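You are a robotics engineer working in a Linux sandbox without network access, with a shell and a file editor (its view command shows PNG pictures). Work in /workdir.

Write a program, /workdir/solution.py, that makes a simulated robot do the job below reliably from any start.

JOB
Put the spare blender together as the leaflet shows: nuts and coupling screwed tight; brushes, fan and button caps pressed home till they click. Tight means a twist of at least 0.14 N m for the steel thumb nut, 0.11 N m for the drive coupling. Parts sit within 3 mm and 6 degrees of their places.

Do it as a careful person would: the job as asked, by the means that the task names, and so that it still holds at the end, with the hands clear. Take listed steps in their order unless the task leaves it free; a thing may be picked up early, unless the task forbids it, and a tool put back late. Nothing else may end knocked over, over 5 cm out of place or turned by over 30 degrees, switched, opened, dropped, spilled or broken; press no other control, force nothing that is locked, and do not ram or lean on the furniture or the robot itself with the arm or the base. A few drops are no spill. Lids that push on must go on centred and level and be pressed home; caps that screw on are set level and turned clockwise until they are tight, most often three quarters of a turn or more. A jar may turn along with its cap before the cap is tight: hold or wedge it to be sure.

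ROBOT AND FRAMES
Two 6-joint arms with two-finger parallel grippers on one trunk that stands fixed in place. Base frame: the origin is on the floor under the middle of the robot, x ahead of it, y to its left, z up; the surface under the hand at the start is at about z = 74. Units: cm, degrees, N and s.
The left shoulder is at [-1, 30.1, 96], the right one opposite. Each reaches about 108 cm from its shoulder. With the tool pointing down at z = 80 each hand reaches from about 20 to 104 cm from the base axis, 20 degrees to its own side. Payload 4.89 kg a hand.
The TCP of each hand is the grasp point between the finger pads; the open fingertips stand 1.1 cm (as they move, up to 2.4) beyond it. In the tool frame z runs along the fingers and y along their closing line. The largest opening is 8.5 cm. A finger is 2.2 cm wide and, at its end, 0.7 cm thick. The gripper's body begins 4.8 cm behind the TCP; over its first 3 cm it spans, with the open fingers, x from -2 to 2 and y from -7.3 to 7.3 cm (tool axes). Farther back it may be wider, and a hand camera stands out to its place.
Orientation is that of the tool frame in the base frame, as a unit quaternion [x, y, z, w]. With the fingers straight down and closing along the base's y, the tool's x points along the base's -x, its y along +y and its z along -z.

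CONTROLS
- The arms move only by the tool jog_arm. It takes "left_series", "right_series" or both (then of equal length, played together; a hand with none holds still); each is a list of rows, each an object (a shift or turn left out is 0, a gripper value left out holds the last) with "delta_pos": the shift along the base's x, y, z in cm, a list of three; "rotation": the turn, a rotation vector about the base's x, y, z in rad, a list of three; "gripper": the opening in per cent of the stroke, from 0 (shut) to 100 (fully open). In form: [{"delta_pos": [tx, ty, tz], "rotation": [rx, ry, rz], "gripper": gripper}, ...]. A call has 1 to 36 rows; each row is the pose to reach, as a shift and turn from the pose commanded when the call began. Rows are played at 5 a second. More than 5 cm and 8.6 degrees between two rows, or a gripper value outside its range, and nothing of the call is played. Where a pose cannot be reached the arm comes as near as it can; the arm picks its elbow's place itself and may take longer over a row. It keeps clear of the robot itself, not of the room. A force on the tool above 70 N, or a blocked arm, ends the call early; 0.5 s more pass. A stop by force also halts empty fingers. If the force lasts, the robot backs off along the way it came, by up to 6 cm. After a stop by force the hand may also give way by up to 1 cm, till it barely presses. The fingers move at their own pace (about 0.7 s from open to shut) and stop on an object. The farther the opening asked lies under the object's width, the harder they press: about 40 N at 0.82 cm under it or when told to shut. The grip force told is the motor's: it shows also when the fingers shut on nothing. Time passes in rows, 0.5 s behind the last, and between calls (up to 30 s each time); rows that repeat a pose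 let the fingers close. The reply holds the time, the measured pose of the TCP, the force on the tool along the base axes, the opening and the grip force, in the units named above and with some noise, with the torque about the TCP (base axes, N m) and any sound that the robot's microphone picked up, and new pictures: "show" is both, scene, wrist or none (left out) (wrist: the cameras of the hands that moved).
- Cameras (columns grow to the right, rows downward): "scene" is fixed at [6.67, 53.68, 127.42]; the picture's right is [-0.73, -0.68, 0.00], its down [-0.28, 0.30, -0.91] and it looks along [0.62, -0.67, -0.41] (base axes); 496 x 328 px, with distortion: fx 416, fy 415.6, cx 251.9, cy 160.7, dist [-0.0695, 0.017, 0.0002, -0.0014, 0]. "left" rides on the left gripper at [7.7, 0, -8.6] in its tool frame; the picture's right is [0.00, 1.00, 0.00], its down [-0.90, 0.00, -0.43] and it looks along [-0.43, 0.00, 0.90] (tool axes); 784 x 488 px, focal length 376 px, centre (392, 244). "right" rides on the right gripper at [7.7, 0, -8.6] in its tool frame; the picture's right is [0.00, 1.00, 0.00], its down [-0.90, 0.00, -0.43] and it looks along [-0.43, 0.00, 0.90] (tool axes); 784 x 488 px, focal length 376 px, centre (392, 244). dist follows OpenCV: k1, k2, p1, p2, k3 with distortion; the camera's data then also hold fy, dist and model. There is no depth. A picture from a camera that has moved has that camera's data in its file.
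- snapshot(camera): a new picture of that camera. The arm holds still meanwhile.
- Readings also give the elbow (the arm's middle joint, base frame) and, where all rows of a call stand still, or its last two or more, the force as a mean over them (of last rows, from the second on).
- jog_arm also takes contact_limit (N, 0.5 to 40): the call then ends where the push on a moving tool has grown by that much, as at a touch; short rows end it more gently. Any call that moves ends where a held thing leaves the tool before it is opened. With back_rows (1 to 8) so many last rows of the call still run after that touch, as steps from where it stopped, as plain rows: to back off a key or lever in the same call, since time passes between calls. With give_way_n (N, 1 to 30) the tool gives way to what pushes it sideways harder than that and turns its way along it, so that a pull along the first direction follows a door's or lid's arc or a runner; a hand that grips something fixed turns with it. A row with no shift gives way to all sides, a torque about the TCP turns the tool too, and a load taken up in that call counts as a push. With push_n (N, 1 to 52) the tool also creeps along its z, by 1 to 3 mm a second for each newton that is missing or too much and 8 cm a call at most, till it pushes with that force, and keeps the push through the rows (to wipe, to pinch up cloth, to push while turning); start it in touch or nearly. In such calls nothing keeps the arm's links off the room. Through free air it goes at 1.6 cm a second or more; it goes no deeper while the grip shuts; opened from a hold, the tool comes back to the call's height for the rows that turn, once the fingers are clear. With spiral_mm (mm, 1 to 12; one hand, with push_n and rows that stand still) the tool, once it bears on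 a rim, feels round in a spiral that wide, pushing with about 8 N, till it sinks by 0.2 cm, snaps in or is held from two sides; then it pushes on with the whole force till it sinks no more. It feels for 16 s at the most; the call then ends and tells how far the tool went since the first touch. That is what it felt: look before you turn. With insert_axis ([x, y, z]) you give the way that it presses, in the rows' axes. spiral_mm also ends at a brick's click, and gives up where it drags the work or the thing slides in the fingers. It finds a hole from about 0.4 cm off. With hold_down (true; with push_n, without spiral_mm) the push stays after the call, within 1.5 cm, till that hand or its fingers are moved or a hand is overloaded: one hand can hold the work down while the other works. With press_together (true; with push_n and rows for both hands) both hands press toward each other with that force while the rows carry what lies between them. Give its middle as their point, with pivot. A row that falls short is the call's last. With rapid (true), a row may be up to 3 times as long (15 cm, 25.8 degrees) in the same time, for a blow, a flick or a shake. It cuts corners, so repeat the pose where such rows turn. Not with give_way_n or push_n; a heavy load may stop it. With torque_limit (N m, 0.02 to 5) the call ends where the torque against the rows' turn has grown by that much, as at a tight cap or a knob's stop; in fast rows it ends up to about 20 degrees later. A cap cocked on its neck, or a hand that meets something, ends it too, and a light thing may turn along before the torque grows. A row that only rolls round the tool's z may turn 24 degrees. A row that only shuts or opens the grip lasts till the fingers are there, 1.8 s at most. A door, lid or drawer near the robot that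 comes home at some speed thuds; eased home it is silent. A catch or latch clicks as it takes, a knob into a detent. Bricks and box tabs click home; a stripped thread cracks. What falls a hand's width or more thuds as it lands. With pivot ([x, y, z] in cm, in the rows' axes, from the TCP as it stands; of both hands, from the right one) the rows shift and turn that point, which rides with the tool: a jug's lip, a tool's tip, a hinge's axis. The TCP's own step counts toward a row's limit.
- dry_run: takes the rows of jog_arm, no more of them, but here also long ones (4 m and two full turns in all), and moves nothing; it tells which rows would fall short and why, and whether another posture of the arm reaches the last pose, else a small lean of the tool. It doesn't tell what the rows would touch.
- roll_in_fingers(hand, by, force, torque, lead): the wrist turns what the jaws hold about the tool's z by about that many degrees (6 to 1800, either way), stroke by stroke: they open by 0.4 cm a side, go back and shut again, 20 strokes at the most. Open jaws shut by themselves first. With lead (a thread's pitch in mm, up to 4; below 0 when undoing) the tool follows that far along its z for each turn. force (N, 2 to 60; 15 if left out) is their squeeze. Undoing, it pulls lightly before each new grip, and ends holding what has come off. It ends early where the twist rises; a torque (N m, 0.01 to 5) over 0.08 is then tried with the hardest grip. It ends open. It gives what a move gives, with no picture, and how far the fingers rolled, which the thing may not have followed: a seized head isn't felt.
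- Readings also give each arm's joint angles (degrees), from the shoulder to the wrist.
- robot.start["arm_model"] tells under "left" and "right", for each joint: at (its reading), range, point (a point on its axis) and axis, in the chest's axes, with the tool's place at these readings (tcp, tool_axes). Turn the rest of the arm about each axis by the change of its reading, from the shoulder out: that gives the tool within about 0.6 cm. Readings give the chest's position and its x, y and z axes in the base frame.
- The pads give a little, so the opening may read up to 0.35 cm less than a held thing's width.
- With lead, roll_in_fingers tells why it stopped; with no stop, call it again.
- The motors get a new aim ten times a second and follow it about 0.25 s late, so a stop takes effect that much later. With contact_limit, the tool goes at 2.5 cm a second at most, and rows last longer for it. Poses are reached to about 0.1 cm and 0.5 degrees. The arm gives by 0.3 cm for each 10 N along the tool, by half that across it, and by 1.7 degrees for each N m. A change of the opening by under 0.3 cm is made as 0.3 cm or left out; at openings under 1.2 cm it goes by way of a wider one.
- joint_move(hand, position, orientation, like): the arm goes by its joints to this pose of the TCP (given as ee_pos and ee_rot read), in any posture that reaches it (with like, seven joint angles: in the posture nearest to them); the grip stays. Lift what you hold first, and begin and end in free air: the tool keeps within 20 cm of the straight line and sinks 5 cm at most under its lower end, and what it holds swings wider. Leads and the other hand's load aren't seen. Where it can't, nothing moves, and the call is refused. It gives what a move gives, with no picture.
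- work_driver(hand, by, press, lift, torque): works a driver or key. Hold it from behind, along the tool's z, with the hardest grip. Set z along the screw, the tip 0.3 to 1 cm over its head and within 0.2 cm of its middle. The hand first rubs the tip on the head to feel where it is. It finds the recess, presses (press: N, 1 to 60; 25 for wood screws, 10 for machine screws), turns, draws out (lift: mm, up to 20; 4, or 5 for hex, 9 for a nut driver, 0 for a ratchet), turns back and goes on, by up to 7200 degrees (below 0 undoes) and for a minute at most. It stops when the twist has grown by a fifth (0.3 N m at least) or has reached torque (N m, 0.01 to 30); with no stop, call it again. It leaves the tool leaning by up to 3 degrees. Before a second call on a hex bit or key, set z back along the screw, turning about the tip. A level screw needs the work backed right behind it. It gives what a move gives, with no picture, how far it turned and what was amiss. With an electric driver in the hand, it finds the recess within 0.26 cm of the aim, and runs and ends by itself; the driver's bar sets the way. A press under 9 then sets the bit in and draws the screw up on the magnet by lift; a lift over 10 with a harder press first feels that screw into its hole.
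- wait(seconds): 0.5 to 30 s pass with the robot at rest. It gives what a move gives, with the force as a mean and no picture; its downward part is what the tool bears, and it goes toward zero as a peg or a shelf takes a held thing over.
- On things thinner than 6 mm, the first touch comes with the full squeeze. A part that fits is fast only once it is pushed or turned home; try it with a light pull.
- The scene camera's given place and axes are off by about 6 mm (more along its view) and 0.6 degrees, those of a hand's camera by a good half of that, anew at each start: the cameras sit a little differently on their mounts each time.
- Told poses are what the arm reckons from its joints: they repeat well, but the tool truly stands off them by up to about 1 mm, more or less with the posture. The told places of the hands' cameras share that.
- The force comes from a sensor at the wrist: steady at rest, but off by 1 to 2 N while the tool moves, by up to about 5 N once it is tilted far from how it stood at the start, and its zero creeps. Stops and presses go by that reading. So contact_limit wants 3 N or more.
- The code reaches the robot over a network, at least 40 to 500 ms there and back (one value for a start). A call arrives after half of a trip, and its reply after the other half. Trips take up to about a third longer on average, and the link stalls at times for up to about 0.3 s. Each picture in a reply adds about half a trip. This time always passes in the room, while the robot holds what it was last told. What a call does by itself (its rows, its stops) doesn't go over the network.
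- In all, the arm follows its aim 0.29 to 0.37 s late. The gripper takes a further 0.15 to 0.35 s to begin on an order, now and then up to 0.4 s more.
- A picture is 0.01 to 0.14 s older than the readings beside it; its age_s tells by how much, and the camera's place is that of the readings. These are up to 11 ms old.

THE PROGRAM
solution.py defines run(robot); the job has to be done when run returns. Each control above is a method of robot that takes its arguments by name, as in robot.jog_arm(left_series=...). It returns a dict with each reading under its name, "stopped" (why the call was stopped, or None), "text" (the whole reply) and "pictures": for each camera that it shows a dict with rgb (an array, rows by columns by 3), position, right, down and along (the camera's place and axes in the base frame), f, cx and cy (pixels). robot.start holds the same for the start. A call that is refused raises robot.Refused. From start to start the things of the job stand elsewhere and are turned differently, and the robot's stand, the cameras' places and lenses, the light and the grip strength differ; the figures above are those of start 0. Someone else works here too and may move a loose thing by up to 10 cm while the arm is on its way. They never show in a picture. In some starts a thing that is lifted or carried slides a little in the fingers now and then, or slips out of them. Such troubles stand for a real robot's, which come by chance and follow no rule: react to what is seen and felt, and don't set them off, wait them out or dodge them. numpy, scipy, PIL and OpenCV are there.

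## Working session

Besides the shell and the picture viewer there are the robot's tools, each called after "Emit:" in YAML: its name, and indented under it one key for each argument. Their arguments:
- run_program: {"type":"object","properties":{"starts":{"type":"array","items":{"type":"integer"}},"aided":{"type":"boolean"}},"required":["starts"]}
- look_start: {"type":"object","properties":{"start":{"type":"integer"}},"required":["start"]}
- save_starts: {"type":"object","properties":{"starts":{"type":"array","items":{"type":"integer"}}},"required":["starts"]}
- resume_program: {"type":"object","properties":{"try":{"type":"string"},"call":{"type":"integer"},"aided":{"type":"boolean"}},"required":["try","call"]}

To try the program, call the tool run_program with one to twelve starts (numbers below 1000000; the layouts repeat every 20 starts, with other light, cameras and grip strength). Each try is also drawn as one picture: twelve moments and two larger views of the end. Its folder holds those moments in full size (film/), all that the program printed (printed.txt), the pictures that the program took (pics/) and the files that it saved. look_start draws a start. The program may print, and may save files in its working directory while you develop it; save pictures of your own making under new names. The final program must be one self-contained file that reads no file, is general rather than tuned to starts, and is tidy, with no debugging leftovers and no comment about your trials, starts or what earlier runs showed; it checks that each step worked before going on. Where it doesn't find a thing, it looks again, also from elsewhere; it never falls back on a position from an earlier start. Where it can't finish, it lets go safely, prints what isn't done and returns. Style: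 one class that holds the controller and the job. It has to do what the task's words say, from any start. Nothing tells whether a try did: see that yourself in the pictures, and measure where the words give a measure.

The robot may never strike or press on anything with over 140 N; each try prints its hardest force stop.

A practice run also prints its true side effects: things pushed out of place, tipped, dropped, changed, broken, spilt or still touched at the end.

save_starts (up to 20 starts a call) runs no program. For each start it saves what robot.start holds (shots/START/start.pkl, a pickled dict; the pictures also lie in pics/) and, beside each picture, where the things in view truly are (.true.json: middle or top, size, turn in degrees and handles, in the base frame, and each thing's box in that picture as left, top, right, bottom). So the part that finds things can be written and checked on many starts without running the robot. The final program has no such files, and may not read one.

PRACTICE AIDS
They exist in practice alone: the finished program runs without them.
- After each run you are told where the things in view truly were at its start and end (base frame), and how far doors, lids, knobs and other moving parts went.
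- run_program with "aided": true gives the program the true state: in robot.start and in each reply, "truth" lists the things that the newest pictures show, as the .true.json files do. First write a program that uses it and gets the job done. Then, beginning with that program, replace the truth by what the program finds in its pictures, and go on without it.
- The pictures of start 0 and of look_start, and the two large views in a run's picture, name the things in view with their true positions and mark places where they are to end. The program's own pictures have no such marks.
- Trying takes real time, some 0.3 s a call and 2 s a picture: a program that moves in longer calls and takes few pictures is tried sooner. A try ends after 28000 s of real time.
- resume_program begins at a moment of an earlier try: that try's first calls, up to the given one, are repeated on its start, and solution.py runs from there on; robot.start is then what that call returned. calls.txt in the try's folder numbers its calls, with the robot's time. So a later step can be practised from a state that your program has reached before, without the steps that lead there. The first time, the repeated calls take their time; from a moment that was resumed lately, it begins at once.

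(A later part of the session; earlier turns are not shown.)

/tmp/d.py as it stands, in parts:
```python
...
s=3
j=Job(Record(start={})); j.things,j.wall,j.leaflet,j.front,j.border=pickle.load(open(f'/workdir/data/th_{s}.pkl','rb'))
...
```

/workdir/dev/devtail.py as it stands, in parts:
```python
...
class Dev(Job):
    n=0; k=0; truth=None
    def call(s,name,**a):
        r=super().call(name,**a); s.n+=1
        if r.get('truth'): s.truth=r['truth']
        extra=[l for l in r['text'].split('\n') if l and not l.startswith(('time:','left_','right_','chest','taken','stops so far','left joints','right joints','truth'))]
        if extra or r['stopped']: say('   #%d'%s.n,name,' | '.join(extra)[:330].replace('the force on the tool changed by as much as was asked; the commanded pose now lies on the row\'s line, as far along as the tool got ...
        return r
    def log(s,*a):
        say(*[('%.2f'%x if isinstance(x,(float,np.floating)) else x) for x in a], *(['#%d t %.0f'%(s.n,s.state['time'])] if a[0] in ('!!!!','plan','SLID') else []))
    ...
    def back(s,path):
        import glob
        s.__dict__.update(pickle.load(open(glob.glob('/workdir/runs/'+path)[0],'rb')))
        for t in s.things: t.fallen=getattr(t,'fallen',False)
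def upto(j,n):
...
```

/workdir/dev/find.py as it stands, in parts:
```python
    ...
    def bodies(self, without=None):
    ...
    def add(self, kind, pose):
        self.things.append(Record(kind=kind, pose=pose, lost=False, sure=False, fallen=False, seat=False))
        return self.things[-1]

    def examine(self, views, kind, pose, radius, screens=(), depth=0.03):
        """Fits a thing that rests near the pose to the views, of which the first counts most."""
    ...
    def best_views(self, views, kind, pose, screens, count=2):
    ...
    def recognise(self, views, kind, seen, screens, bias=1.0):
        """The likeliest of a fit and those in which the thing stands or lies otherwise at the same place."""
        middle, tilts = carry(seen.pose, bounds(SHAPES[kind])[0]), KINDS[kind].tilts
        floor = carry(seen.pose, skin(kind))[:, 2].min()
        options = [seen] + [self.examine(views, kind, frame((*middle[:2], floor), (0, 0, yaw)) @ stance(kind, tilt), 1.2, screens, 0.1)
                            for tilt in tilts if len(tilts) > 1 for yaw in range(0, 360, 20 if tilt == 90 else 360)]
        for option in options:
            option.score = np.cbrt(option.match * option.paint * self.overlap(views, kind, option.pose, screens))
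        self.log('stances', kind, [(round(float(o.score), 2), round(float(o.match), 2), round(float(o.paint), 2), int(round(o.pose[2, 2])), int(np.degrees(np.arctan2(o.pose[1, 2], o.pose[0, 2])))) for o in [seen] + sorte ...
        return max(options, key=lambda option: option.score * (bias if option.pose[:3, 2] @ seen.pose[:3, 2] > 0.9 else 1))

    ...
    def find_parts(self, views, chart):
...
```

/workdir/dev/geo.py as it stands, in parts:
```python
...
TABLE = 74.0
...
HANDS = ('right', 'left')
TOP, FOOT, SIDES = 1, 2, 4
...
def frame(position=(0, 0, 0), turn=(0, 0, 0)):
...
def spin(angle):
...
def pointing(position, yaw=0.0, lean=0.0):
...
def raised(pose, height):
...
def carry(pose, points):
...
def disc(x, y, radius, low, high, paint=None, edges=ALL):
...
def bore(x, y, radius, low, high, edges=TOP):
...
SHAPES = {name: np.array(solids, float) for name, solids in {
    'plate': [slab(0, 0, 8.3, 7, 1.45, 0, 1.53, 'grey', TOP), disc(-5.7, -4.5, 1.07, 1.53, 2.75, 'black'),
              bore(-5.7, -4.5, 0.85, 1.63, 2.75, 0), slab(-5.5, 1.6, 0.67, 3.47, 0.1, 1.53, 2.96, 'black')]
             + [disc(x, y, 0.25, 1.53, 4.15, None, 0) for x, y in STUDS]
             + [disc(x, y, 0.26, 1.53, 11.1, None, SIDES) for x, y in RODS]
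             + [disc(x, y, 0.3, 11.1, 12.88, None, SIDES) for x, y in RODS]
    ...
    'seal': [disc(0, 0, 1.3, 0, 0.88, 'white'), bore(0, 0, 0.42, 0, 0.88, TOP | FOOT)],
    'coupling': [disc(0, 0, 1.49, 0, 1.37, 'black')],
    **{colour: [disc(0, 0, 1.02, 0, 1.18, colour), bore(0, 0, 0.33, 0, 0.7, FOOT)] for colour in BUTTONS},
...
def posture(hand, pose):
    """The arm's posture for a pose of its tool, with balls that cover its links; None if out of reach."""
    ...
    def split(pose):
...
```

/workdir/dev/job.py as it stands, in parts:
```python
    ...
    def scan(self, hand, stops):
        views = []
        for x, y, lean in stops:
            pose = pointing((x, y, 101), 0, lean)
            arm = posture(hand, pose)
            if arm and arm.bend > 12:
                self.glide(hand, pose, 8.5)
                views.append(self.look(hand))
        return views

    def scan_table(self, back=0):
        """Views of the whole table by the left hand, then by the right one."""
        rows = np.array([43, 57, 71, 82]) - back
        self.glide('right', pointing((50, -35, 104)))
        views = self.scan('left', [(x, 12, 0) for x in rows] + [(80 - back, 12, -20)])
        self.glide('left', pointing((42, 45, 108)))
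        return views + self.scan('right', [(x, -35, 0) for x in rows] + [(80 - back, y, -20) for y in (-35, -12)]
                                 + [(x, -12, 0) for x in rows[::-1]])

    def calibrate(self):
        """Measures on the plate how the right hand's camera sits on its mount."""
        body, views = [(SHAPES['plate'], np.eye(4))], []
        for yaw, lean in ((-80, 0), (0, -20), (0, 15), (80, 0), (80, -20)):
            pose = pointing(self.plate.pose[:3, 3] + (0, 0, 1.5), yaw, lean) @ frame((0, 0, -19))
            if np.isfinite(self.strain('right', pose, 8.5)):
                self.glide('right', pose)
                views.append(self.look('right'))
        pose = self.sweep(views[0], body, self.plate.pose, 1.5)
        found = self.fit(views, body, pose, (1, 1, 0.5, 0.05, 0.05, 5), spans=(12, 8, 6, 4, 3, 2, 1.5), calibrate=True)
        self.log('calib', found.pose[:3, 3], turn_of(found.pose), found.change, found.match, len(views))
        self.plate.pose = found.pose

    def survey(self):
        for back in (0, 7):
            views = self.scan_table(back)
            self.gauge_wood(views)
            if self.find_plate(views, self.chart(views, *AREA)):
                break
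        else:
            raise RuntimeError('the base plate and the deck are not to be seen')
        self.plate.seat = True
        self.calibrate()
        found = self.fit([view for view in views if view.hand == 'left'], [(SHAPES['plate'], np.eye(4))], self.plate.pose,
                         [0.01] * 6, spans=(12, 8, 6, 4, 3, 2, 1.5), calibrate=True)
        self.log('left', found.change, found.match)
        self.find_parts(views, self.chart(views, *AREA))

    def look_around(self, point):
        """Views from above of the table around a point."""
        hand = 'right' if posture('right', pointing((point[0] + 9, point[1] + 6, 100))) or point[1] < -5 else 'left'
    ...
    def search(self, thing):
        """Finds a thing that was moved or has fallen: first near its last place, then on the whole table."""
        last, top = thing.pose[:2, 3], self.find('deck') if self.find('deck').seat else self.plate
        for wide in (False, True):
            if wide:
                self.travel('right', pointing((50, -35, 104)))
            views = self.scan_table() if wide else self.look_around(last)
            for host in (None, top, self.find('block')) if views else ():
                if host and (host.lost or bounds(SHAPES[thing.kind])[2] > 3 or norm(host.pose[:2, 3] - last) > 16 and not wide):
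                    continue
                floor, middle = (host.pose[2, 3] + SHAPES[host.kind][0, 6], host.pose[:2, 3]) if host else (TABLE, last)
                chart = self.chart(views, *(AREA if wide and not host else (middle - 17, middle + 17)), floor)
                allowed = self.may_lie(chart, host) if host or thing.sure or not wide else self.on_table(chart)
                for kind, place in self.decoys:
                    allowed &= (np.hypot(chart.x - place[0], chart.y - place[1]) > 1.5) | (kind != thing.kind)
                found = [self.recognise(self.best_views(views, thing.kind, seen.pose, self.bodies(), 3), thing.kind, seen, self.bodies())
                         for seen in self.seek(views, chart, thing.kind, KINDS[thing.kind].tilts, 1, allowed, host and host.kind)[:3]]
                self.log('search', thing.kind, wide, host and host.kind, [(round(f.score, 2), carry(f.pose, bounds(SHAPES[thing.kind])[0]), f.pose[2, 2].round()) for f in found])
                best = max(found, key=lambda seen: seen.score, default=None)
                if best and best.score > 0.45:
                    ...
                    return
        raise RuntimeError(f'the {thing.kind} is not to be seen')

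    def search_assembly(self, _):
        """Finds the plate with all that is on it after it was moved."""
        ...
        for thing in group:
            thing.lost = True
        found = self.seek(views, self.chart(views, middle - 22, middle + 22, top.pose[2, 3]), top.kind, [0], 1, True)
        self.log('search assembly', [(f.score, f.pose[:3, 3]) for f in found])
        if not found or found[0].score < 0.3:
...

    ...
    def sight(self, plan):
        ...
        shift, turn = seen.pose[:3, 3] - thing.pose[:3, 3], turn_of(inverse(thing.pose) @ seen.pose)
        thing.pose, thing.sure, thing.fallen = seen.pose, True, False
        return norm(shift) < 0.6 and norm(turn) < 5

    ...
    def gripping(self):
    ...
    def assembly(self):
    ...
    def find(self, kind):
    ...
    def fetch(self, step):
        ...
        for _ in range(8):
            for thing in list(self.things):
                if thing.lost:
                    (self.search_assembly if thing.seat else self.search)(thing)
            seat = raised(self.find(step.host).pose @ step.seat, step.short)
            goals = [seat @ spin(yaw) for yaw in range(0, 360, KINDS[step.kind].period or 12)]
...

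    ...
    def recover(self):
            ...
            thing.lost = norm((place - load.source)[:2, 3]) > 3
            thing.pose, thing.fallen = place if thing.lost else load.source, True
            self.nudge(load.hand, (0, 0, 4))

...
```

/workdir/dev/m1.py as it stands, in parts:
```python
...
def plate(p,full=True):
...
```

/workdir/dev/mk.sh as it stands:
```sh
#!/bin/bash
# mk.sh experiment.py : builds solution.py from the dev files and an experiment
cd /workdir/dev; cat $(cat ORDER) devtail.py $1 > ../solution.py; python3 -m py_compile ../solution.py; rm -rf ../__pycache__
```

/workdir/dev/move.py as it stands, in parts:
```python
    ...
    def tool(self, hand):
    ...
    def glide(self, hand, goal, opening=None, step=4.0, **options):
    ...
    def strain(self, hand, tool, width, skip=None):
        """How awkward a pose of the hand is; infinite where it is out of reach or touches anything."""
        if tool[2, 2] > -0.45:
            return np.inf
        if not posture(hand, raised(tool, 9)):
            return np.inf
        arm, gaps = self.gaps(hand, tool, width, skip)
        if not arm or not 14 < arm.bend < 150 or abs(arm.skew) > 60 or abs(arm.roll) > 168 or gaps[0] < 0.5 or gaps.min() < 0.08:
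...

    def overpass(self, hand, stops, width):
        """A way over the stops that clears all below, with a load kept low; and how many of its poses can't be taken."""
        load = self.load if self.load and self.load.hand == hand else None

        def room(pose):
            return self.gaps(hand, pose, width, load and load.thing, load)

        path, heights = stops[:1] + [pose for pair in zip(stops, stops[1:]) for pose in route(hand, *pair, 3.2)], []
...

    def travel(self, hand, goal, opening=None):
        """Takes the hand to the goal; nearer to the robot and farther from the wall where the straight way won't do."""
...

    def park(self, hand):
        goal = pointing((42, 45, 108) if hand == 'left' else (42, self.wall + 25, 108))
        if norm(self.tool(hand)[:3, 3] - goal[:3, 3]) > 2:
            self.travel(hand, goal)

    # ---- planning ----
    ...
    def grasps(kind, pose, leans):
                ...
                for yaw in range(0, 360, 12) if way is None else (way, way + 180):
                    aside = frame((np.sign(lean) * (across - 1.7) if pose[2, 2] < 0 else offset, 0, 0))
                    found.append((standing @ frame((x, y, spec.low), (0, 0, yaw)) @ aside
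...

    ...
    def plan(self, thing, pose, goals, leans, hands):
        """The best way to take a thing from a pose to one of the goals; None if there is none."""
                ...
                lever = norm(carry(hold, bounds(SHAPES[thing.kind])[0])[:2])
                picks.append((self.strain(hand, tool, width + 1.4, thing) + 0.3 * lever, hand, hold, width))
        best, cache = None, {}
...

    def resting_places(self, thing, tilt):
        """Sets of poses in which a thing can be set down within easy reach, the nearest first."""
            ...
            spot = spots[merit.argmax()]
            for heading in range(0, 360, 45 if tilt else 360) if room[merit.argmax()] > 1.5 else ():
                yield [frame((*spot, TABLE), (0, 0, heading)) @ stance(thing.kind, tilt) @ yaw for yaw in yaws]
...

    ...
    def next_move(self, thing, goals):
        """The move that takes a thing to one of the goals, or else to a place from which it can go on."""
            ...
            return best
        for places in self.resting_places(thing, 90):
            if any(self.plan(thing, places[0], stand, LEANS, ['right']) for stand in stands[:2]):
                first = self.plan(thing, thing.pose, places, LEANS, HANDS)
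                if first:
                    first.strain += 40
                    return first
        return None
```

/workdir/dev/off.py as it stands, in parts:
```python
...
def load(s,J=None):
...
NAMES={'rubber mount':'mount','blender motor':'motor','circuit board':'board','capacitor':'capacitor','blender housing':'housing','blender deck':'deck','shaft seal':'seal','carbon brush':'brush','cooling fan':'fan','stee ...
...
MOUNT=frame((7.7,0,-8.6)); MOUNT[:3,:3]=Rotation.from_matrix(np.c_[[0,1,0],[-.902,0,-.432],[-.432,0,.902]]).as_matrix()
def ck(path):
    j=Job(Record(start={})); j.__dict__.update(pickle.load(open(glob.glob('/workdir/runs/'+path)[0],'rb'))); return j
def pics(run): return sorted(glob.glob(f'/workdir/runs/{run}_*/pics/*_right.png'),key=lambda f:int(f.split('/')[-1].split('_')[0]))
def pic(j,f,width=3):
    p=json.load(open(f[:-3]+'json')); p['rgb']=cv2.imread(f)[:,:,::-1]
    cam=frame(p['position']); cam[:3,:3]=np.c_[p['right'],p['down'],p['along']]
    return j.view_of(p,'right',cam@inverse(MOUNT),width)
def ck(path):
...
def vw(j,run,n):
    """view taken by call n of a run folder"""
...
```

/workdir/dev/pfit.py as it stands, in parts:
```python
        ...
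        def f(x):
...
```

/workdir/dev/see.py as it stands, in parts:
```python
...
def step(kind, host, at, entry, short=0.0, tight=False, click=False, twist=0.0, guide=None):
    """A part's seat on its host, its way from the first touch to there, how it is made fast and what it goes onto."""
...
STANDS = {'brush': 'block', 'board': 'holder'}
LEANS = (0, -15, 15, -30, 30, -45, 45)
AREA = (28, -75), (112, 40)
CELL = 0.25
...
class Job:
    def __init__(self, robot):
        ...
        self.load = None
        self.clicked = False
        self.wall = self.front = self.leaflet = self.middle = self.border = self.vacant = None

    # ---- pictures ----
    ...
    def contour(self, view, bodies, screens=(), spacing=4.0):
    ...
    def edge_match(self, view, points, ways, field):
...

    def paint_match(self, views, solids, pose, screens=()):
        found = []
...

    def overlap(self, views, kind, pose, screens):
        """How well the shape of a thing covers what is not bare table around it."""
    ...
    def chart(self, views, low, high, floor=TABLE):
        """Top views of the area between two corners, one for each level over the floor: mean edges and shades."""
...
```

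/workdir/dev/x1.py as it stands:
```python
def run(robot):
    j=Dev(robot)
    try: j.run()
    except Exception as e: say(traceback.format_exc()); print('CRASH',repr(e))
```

View /workdir/view/c.png

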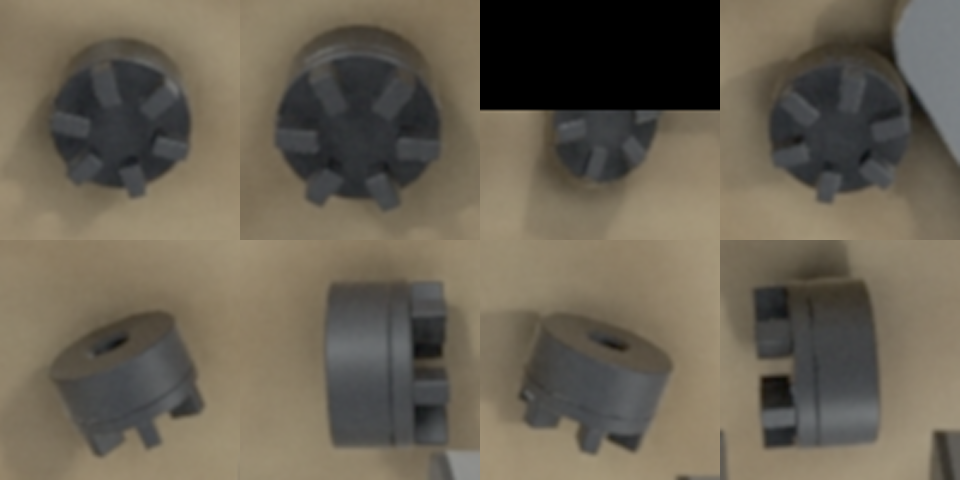

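```bash
cd /workdir; cp -r dev /tmp/dev_bak_ctx7; python3 - <<'E'
import re
def sub(f,a,b,n=1):
    s=open('dev/'+f).read(); assert s.count(a)>=1,(f,a); open('dev/'+f,'w').write(s.replace(a,b) if n==0 else s.replace(a,b,n))
sub('geo.py',"'coupling': [disc(0, 0, 1.49, 0, 1.37, 'black')],",
 "'coupling': [disc(0, 0, 1.49, 0, 1.37, 'black'), disc(0, 0, 0.05, 1.37, 2.0, None, 0), bore(0, 0, 0.42, 0, 0.9, FOOT)],")
sub('move.py',"np.sign(lean) * (across - 1.7)","np.sign(lean) * (1.7 - across)")
sub('see.py',"    def paint_match(self","""    def hole_match(self, views, solids, pose, screens):
        \"\"\"How well the rims of a thing's holes show; a third where they are turned away.\"\"\"
        rims = solids.copy()
        rims[:, 7] *= rims[:, 8]
        matches = np.hstack([self.edge_match(view, *self.contour(view, [(rims, pose)], screens), view.edges) for view in views])
        return (matches.sum() + 2) / (len(matches) + 6)

    def paint_match(self""")
sub('find.py',"""            option.score = np.cbrt(option.match * option.paint * self.overlap(views, kind, option.pose, screens))
""","""            option.score = (np.cbrt(option.match * option.paint * self.overlap(views, kind, option.pose, screens))
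                            * (0.8 + 0.6 * self.hole_match(views, SHAPES[kind], option.pose, screens)))
""")
E
cat > /tmp/c.py <<'E'
exec(open('/workdir/dev/off.py').read())
Job.log=lambda s,*a: print(*a)
import re
for run in sys.argv[1:]:
    d='/workdir/runs/'+run
    L=open(d+'/log.txt').read().split('\n')
    cks=sorted(int(f.split('_')[-1][:-4]) for f in glob.glob(d+'/ck_*.pkl'))
    ns=sorted(int(f.split('_')[-1][:-4]) for f in glob.glob(d+'/v_*.pkl'))
    c=None
    for i,l in enumerate(L):
        if l.startswith('== checkpoint'): c=int(l.split()[2])
        m=re.match(r'search (\w+) False None \[\(np.float64\((\S+)\), array\(\[(.*?)\]\), np.float64\((\S+)\)\)',l)
        if m and m.group(1) in ('green','red','coupling','nut','mount') and float(m.group(2))>.45:
            kind=m.group(1); p=np.array(eval(m.group(3))); j=ck(run+'/ck_%d.pkl'%c)
            vs=[vw(j,run,n) for n in [n for n in ns if n>c][:4]]
            pose=frame((p[0],p[1],TABLE)); scr=j.bodies()
            vs=j.best_views(vs,kind,pose,scr,3)
            print(run,c,'was',m.group(2),m.group(4),L[i+1][:150])
            j.recognise(vs,kind,j.examine(vs,kind,pose,1.0,scr),scr)
E
python3 /tmp/c.py 022_start33 022_start34 022_start35 022_start37 022_start38 2>&1 | cut -c1-250
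```

```text
022_start33 64 was 0.78 1.0    TRUTH [([49.1, -7.9, 74.7], 0, -135.0), ([63.3, -1.8, 74.7], 0, 72.0), ([78.5, -7.1, 74.7], 0, -37.0), ([76.7, -0.9, 74.7], 0, -107.0)]
stances mount [(0.94, 0.8, 0.78, 1, 110), (0.94, 0.8, 0.78, 1, 103), (0.79, 0.54, 0.69, 0, -96), (0.79, 0.54, 0.68, 0, 83), (0.77, 0.51, 0.7, 0, -53), (0.76, 0.51, 0.7, 0, 124)]
022_start33 102 was 0.8 1.0    TRUTH [([53.0, -30.1, 75.0], 0, -99.0)]
stances coupling [(0.8, 0.84, 0.71, 1, -43), (0.8, 0.84, 0.71, 1, -39), (0.65, 0.68, 0.7, -1, 160), (0.5, 0.3, 0.58, 0, -19), (0.49, 0.26, 0.59, 0, -41), (0.46, 0.24, 0.61, 0, -53)]
022_start33 611 was 0.78 -1.0    TRUTH []
stances green [(0.77, 0.88, 0.67, 1, -164), (1.01, 0.9, 0.67, -1, 4), (0.78, 0.89, 0.67, 1, -150), (0.65, 0.47, 0.58, 0, -1), (0.64, 0.46, 0.58, 0, 8), (0.62, 0.43, 0.58, 0, -14)]
022_start34 185 was 0.76 1.0    TRUTH [([56.1, 11.3, 74.7], 0, -105.0), ([34.2, -22.0, 74.7], 0, 157.0), ([41.5, -15.3, 74.7], 180, 83.0), ([59.9, 9.4, 74.7], 0, 93.0)]
stances mount [(0.92, 0.8, 0.75, 1, -164), (0.92, 0.8, 0.75, 1, -172), (0.8, 0.56, 0.69, 0, -110), (0.8, 0.55, 0.69, 0, 67), (0.79, 0.54, 0.7, 0, -116), (0.78, 0.53, 0.71, 0, 62)]
022_start34 302 was 0.81 1.0    TRUTH []
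stances green [(0.81, 0.84, 0.8, 1, 131), (0.81, 0.84, 0.8, 1, 133), (0.63, 0.43, 0.85, 0, 119), (0.63, 0.43, 0.86, 0, 95), (0.62, 0.39, 0.78, 0, -96), (0.62, 0.41, 0.86, 0, 130)]
022_start35 83 was 0.73 1.0    TRUTH [([74.1, -22.3, 75.0], 0, 165.0)]
stances coupling [(0.73, 0.66, 0.73, 1, 43), (0.73, 0.66, 0.73, 1, 28), (0.59, 0.53, 0.71, -1, -159), (0.48, 0.39, 0.55, 0, -1), (0.47, 0.27, 0.56, 0, -104), (0.47, 0.35, 0.55, 0, -6)]
022_start35 242 was 0.82 1.0    TRUTH []
stances green [(0.82, 0.88, 0.81, 1, 136), (0.82, 0.88, 0.81, 1, 139), (0.62, 0.38, 0.79, 0, -19), (0.62, 0.42, 0.83, 0, 132), (0.61, 0.65, 0.81, -1, -42), (0.61, 0.33, 0.73, 0, 66)]
022_start35 451 was 0.78 -1.0    TRUTH []
stances red [(0.77, 0.86, 0.7, 1, 139), (0.99, 0.86, 0.7, -1, -30), (0.78, 0.86, 0.71, 1, 137), (0.59, 0.32, 0.62, 0, -116), (0.59, 0.34, 0.62, 0, -107), (0.58, 0.38, 0.64, 0, -82)]
022_start37 134 was 0.77 -1.0    TRUTH []
stances red [(0.77, 0.86, 0.71, 1, -164), (0.99, 0.87, 0.71, -1, 18), (0.77, 0.86, 0.71, 1, -157), (0.6, 0.34, 0.72, 0, -70), (0.6, 0.37, 0.64, 0, 65), (0.59, 0.32, 0.72, 0, -61)]
022_start37 370 was 0.71 0.0    TRUTH []
stances green [(0.59, 0.47, 0.62, 1, -176), (0.86, 0.67, 0.79, 0, 68), (0.86, 0.67, 0.79, 0, 67), (0.85, 0.65, 0.78, 0, 65), (0.76, 0.64, 0.79, 0, -114), (0.76, 0.63, 0.79, 0, -112)]
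022_start37 463 was 0.7 1.0    TRUTH [([53.7, -18.0, 75.0], 0, 72.0), ([69.9, -43.7, 75.0], 0, -88.0)]
stances nut [(0.89, 0.66, 0.7, 1, -116), (0.89, 0.66, 0.7, 1, -119), (0.73, 0.48, 0.65, -1, 18), (0.59, 0.3, 0.64, 0, 105), (0.59, 0.31, 0.68, 0, -116), (0.59, 0.3, 0.65, 0, 113)]
022_start38 124 was 0.76 1.0    TRUTH [([54.5, -1.3, 74.7], 0, -52.0), ([45.7, 0.9, 80.1], 0, -124.0), ([47.4, -14.4, 74.7], 0, 180.0), ([69.0, -6.4, 74.7], 0, 147.0)]
stances mount [(0.96, 0.84, 0.71, 1, 157), (0.96, 0.84, 0.71, 1, 163), (0.78, 0.54, 0.65, 0, 163), (0.78, 0.54, 0.64, 0, -15), (0.77, 0.52, 0.64, 0, -12), (0.75, 0.52, 0.64, 0, 170)]
022_start38 395 was 0.71 -0.0    TRUTH []
stances green [(0.59, 0.53, 0.56, 1, 164), (0.86, 0.71, 0.73, 0, 121), (0.86, 0.71, 0.73, 0, 120), (0.86, 0.71, 0.73, 0, 120), (0.84, 0.71, 0.73, 0, -58), (0.84, 0.7, 0.73, 0, -59)]
022_start38 564 was 0.66 0.0    TRUTH [([55.8, -46.7, 75.0], 0, -154.0), ([80.6, -23.1, 75.0], 90, -108.0)]
stances nut [(0.46, 0.27, 0.76, 1, -158), (0.71, 0.38, 0.75, 0, -109), (0.66, 0.34, 0.7, 0, -105), (0.62, 0.43, 0.8, 0, -17), (0.6, 0.42, 0.8, 0, -17), (0.6, 0.3, 0.74, 0, 77)]
```

```bash
cd /workdir; cat > /tmp/c.py <<'E'
exec(open('/workdir/dev/off.py').read())
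for s in range(20):
    T={}
    for d in pickle.load(open(f'/workdir/data/sv_{s}.pkl','rb')):
        for t in d['truth'] or []: T[(t['name'],round(t['centre'][0]),round(t['centre'][1]))]=t
    P=[(t['centre'][0],t['centre'][1],NAMES[t['name']]) for t in T.values() if t['name'] in NAMES]
    pl=[t['centre'] for t in T.values() if 'base plate' in t['name'] or t['name']=='blender base']
    print(s,len(P),'plate',pl[:1],'minx',min(P),'maxx',max(P),'y',min(p[1] for p in P),max(p[1] for p in P))
print({t['name'] for t in T.values()})
E
python3 /tmp/c.py; python3 - <<'E'
import pickle,glob,sys
from types import SimpleNamespace
for d in sorted(glob.glob('/workdir/runs/02[12]_*')):
    f=sorted(glob.glob(d+'/ck_*.pkl'))[0]; c=pickle.load(open(f,'rb')); print(d[-2:],'front',c['front'],'wall',c['wall'],'leaflet',c['leaflet'],'border',round(c['border'],1),c['plate'].pose[:2,3].round(1))
E
```

```text
0 16 plate [] minx (51.4, -43.6, 'coupling') maxx (91.3, -19.2, 'mount') y -54.8 10.0
1 16 plate [] minx (47.1, -22.5, 'motor') maxx (86.8, 10.3, 'housing') y -52.8 16.7
2 17 plate [] minx (41.8, -1.5, 'seal') maxx (77.1, -3.1, 'mount') y -51.2 15.6
3 16 plate [] minx (43.0, 7.6, 'mount') maxx (80.6, -28.6, 'motor') y -47.3 14.8
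4 16 plate [] minx (37.6, -7.3, 'mount') maxx (76.9, -51.7, 'deck') y -51.7 13.8
5 16 plate [] minx (43.9, 9.8, 'mount') maxx (77.7, 8.9, 'housing') y -57.7 12.6
6 16 plate [] minx (37.0, 3.0, 'mount') maxx (81.6, 10.2, 'housing') y -53.3 13.5
7 16 plate [] minx (44.4, 7.4, 'mount') maxx (80.3, -5.0, 'board') y -53.3 23.9
8 16 plate [] minx (49.9, -21.4, 'coupling') maxx (86.7, -26.0, 'fan') y -56.2 13.4
9 16 plate [] minx (52.7, 0.7, 'mount') maxx (90.8, -11.5, 'board') y -57.7 4.7
10 16 plate [] minx (41.0, -44.2, 'nut') maxx (83.3, -47.8, 'deck') y -47.8 16.9
11 16 plate [] minx (37.1, -7.9, 'brush') maxx (78.2, 10.8, 'housing') y -51.0 18.1
12 16 plate [] minx (40.3, -31.1, 'nut') maxx (80.0, -18.8, 'fan') y -51.6 21.8
13 16 plate [] minx (49.0, -7.9, 'mount') maxx (85.2, 15.4, 'housing') y -51.1 19.0
14 17 plate [] minx (34.2, -22.0, 'mount') maxx (76.3, -14.4, 'board') y -53.5 17.0
15 16 plate [] minx (43.0, 9.8, 'brush') maxx (82.7, -10.0, 'board') y -48.8 16.4
16 16 plate [] minx (45.7, -15.1, 'brush') maxx (83.2, -50.6, 'deck') y -50.6 15.3
17 16 plate [] minx (53.7, -18.0, 'nut') maxx (98.2, 16.5, 'housing') y -46.5 23.4
18 16 plate [] minx (39.4, -8.4, 'brush') maxx (83.6, 3.3, 'brush') y -49.4 15.3
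19 16 plate [] minx (45.9, -23.5, 'nut') maxx (80.3, 14.9, 'housing') y -46.4 17.2
{'carbon brush', 'blender motor', 'blender deck', 'cooling fan', 'steel thumb nut', 'capacitor', 'circuit board', 'blender housing', 'shaft seal', 'drive coupling', 'rubber mount'}
25 front 31.0 wall -63.75 leaflet 83.25 border 20.9 [ 59. -22.]
26 front 31.25 wall -63.5 leaflet 82.75 border 21.0 [ 58.9 -22. ]
27 front 31.0 wall -57.75 leaflet 87.75 border 26.0 [ 63.9 -16.9]
28 front 31.75 wall -62.5 leaflet 93.5 border 20.7 [ 68.9 -22. ]
29 front 36.0 wall -67.75 leaflet 98.0 border 15.2 [ 74.  -26.9]
30 front 31.0 wall -57.75 leaflet 88.0 border 26.2 [ 64. -17.]
31 front 31.0 wall -62.25 leaflet 83.0 border 19.4 [ 59.  -21.9]
32 front 31.0 wall -57.75 leaflet 89.25 border 25.2 [ 64. -17.]
33 front 31.5 wall -57.5 leaflet 93.0 border 25.0 [ 69. -17.]
34 front 31.0 wall -63.75 leaflet 83.25 border 20.5 [ 59.1 -22. ]
35 front 31.25 wall -58.5 leaflet 88.75 border 25.7 [ 64. -17.]
36 front 31.0 wall -59.25 leaflet 88.75 border 26.0 [ 64. -17.]
37 front 36.5 wall -58.0 leaflet 97.75 border 25.7 [ 74.  -16.9]
38 front 31.0 wall -58.25 leaflet 87.75 border 26.0 [ 64. -17.]
```

```bash
cd /workdir; python3 - <<'E'
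def sub(f,a,b,n=1):
    s=open('dev/'+f).read(); assert s.count(a)>=1,(f,a); open('dev/'+f,'w').write(s.replace(a,b) if n==0 else s.replace(a,b,n))
sub('geo.py' if 'AREA =' in open('dev/geo.py').read() else 'see.py',"AREA = (28, -75), (112, 40)","AREA = (18, -75), (112, 40)")
sub('job.py',"rows = np.array([43, 57, 71, 82]) - back","rows = np.array([33, 44, 57, 71, 82]) - back")
sub('job.py',"if arm and arm.bend > 12:\n                self.glide(hand, pose, 8.5)","if arm and 12 < arm.bend < 145:\n                self.glide(hand, pose, 8.5)")
sub('job.py',"thing.pose, thing.sure, thing.fallen = seen.pose, True, False","thing.pose, thing.sure, thing.fallen = seen.pose, True, thing.fallen and seen.pose[2, 2] < 0.9")
sub('job.py',"""        load = self.load
        if load and self.gripping():
""","""        load = self.load
        if load:
            load.thing.fallen = True
        if load and self.gripping():
""")
sub('job.py',"thing.pose, thing.fallen = place if thing.lost else load.source, True","thing.pose = place if thing.lost else load.source")
sub('job.py',"""            thing.lost = True
            raise RuntimeError(f'the fingers met""","""            thing.lost = True
            thing.barred.append(tool[:3, 1])
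            raise RuntimeError(f'the fingers met""")
sub('find.py',"fallen=False, seat=False))","fallen=False, seat=False, barred=[]))")
sub('move.py',"""                picks.append((self.strain(hand, tool, width + 1.4, thing) + 0.3 * lever, hand, hold, width))""",
"""                barred = sum((tool[:3, 1] @ way) ** 4 for way in thing.barred)
                picks.append((self.strain(hand, tool, width + 1.4, thing) + 0.3 * lever + 5 * barred, hand, hold, width))""")
sub('move.py',"""        if tool[2, 2] > -0.45:
            return np.inf
        if not posture(hand, raised(tool, 9)):
            return np.inf
""","""        if tool[2, 2] > -0.45 or not posture(hand, raised(tool, 9)):
            return np.inf
        if hand == 'left' and min(norm(carry(tool, [(0, 0, 0), (0, 0, -24)])[:, :2] - self.berth('right')[:2, 3], axis=1)) < 30:
            return np.inf
""")
sub('move.py',"""    def park(self, hand):
        goal = pointing((42, 45, 108) if hand == 'left' else (42, self.wall + 25, 108))
        if norm(self.tool(hand)[:3, 3] - goal[:3, 3]) > 2:
            self.travel(hand, goal)
""","""    def berth(self, hand):
        return pointing((42, 45 if hand == 'left' else self.wall + 25, 108))

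    def park(self, hand):
        if norm(self.tool(hand)[:3, 3] - self.berth(hand)[:3, 3]) > 2:
            self.travel(hand, self.berth(hand))
""")
sub('job.py',"self.glide('left', pointing((42, 45, 108)))","self.glide('left', self.berth('left'))")
sub('devtail.py',"for t in s.things: t.fallen=getattr(t,'fallen',False)","for t in s.things: t.fallen=getattr(t,'fallen',False); t.barred=getattr(t,'barred',[])")
s=open('dev/off.py').read()+"""
_ck=ck
def ck(path):
    j=_ck(path)
    for t in j.things: t.barred=getattr(t,'barred',[]); t.fallen=getattr(t,'fallen',False)
    return j
"""
open('dev/off.py','w').write(s)
E
cat > /tmp/c.py <<'E'
exec(open('/workdir/dev/off.py').read())
Job.log=lambda s,*a: None
def chain(j,t,st):
    seat=j.plate.pose@frame((0,0,11.3))
    goals=[seat@spin(y) for y in range(0,360,12)]; out=[]
    for k in range(5):
        t0=time.time(); p=j.next_move(t,goals)
        if not p: out.append('NONE %.0fs'%(time.time()-t0)); break
        out.append('%s %.0f lean%.0f->%s %.0fs'%(p.hand[0],p.strain,np.degrees(np.arccos(-(t.pose@inverse(p.hold))[2,2].clip(-1,1))),'goal' if p.goals is goals else 'z%.0f'%p.goal[2,2],time.time()-t0))
        if p.goals is goals: break
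        t.pose=p.goal
    return out
j=ck('022_start34/ck_42.pkl'); j.front=21
t=j.find('blue'); t.lost=False
for x,y in ((29.65,-37.8),(24,-40),(24,-50),(29,-55),(24,-25),(24,-5),(26,15),(33,-42)):
    t.pose=frame((x,y,74)); print(x,y,chain(j,t,None),flush=True)
for run,c,k in (('022_start33',619,'green'),('022_start35',459,'red'),('022_start37',142,'red')):
    j=ck(run+'/ck_%d.pkl'%c); print(run,chain(j,j.find(k),None),flush=True)
j=ck('022_start36/ck_92.pkl'); print(j.find('red').pose, chain(j,j.find('red'),None))
E
python3 /tmp/c.py
```

```text
29.65 -37.8 ['r 5 lean30->z1 1s', 'r 0 lean0->goal 0s']
24 -40 ['r 7 lean45->z1 0s', 'r 0 lean0->goal 0s']
24 -50 ['r 7 lean45->z1 0s', 'r 0 lean0->goal 0s']
29 -55 ['r 6 lean30->z1 1s', 'r 0 lean0->goal 0s']
24 -25 ['r 5 lean30->z1 0s', 'r 0 lean0->goal 0s']
24 -5 ['r 0 lean0->goal 0s']
26 15 ['r 0 lean0->goal 0s']
33 -42 ['r 5 lean15->z1 0s', 'r 0 lean0->goal 0s']
022_start33 ['r 43 lean45->z0 1s', 'r 7 lean45->z1 0s', 'r 0 lean0->goal 0s']
022_start35 ['NONE 6s']
022_start37 ['r 46 lean45->z0 0s', 'r 8 lean45->z1 0s', 'r 0 lean0->goal 0s']
[[ -0.    -0.07  -1.    55.87]
 [  0.    -1.     0.07 -42.84]
 [ -1.    -0.     0.    74.95]
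 [  0.     0.     0.     1.  ]] ['r 41 lean15->z0 1s', 'r 9 lean45->z1 0s', 'r 0 lean0->goal 0s']
```

```bash
cd /workdir; python3 - <<'E'
def sub(f,a,b,n=1):
    s=open('dev/'+f).read(); assert s.count(a)>=1,(f,a); open('dev/'+f,'w').write(s.replace(a,b) if n==0 else s.replace(a,b,n))
sub('move.py',"""        for places in self.resting_places(thing, 90):
            if any(self.plan(thing, places[0], stand, LEANS, ['right']) for stand in stands[:2]):
                first = self.plan(thing, thing.pose, places, LEANS, HANDS)
                if first:
                    first.strain += 40
                    return first
        return None
""","""        useful = stands[:2]
        for tilt in (90, 180):
            onward, useful = useful[:6], []
            for places in self.resting_places(thing, tilt):
                if any(self.plan(thing, places[0], target, LEANS, ['right']) for target in onward):
                    useful.append(places)
                    first = self.plan(thing, thing.pose, places, LEANS, HANDS)
                    if first:
                        first.strain += tilt / 2
                        return first
        return None
""")
sub('move.py',"range(0, 360, 45 if tilt else 360)","range(0, 360, 45 if tilt == 90 else 360)")
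s=open('dev/job.py').read()
a=s.index("    def scan_table"); b=s.index("    def calibrate")
s=s[:a]+'''    def scan_table(self):
        """Views of the whole table by the left hand, then by the right one; each time from other places."""
        shift = (0, -6, 4)[self.scans % 3]
        self.scans += 1
        rows, (left, centre, right) = np.array([33, 44, 57, 71, 82]) + shift, np.array([12, -12, -35]) + abs(shift)
        self.glide('right', pointing((50, -35, 104)))
        views = self.scan('left', [(x, left, 0) for x in rows] + [(80 + shift, left, -20)])
        self.glide('left', self.berth('left'))
        return views + self.scan('right', [(x, right, 0) for x in rows] + [(80 + shift, y, -20) for y in (right, centre)]
                                 + [(x, centre, 0) for x in rows[::-1]])

'''+s[b:]
open('dev/job.py','w').write(s)
sub('job.py',"""        for back in (0, 7):
            views = self.scan_table(back)
""","""        for _ in range(3):
            views = self.scan_table()
""")
sub('job.py',"""        self.find_parts(views, self.chart(views, *AREA))
""","""        self.find_parts(views, self.chart(views, *AREA))
        for thing in [thing for thing in self.things if thing.lost]:
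            self.search(thing)
""")
sub('job.py',"""                    return
        raise RuntimeError(f'the {thing.kind} is not to be seen')
""","""                    return
""")
sub('job.py',"def search_assembly(self, _):","def search_assembly(self):")
sub('job.py',"""            for thing in list(self.things):
                if thing.lost:
                    (self.search_assembly if thing.seat else self.search)(thing)
""","""            if any(thing.lost for thing in self.assembly()):
                self.search_assembly()
            for thing in [thing for thing in self.things if thing.lost and thing.kind in (step.kind, STANDS.get(step.kind))]:
                self.search(thing)
                if thing.lost:
                    raise RuntimeError(f'the {thing.kind} is not to be seen')
""")
sub('see.py',"        self.clicked = False\n","        self.clicked = False\n        self.scans = 0\n")
sub('devtail.py',"    n=0; k=0;","    scans=0; n=0; k=0;")
E
sed -i 's/^for x,y in .*/for x,y in ():/' /tmp/c.py; python3 /tmp/c.py; grep -n "search_assembly" -A16 dev/job.py | sed -n 1,20p
```

```text
022_start33 ['r 48 lean45->z0 1s', 'r 7 lean45->z1 0s', 'r 0 lean0->goal 0s']
022_start35 ['r 91 lean0->z-1 8s', 'r 49 lean30->z0 1s', 'r 7 lean45->z1 0s', 'r 0 lean0->goal 0s']
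022_start37 ['r 51 lean45->z0 0s', 'r 8 lean45->z1 0s', 'r 0 lean0->goal 0s']
[[ -0.    -0.07  -1.    55.87]
 [  0.    -1.     0.07 -42.84]
 [ -1.    -0.     0.    74.95]
 [  0.     0.     0.     1.  ]] ['r 46 lean15->z0 1s', 'r 9 lean45->z1 0s', 'r 0 lean0->goal 0s']
96:    def search_assembly(self):
97-        """Finds the plate with all that is on it after it was moved."""
98-        group = self.assembly()
99-        top = next(thing for kind in ('deck', 'housing', 'plate') for thing in group if thing.kind == kind)
100-        views, middle = self.look_around(top.pose[:2, 3]), top.pose[:2, 3]
101-        for thing in group:
102-            thing.lost = True
103-        found = self.seek(views, self.chart(views, middle - 22, middle + 22, top.pose[2, 3]), top.kind, [0], 1, True)
104-        self.log('search assembly', [(f.score, f.pose[:3, 3]) for f in found])
105-        if not found or found[0].score < 0.3:
106-            raise RuntimeError('the plate is not to be seen')
107-        change = found[0].pose @ spin(180 * (found[0].pose[:3, 0] @ top.pose[:3, 0] < 0)) @ inverse(top.pose)
108-        for thing in group:
109-            thing.pose, thing.lost = change @ thing.pose, False
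110-
111-    # ---- handling ----
112-
--
349:                self.search_assembly()
350-            for thing in [thing for thing in self.things if thing.lost and thing.kind in (step.kind, STANDS.get(step.kind))]:
```

```bash
cd /workdir; dev/mk.sh x1.py; free -m; /usr/bin/time -v python3 /tmp/sv.py 14 2>&1 | grep -E "deck|Maximum res|Elapsed"; du -sh runs; df -h /workdir | tail -1
```

```text
               total        used        free      shared  buff/cache   available
Mem:            3984         384        3378          13         460        3600
Swap:              0           0           0
2.1G	runs
/dev/vda        252G  3.7G   78G   5% /
```

```bash
cd /workdir; cat /tmp/sv.py > /tmp/sv2.py; echo "import resource; print(resource.getrusage(resource.RUSAGE_SELF).ru_maxrss/1024)" >> /tmp/sv2.py; python3 /tmp/sv2.py 14
```

```text
14 23 deck/plate [[0.74, 0.28], [0.5, 0.12]] err [('board', np.float64(0.8))] low (0.44, 'brush') margin (0.13, 'brush') 10s
343.046875
```

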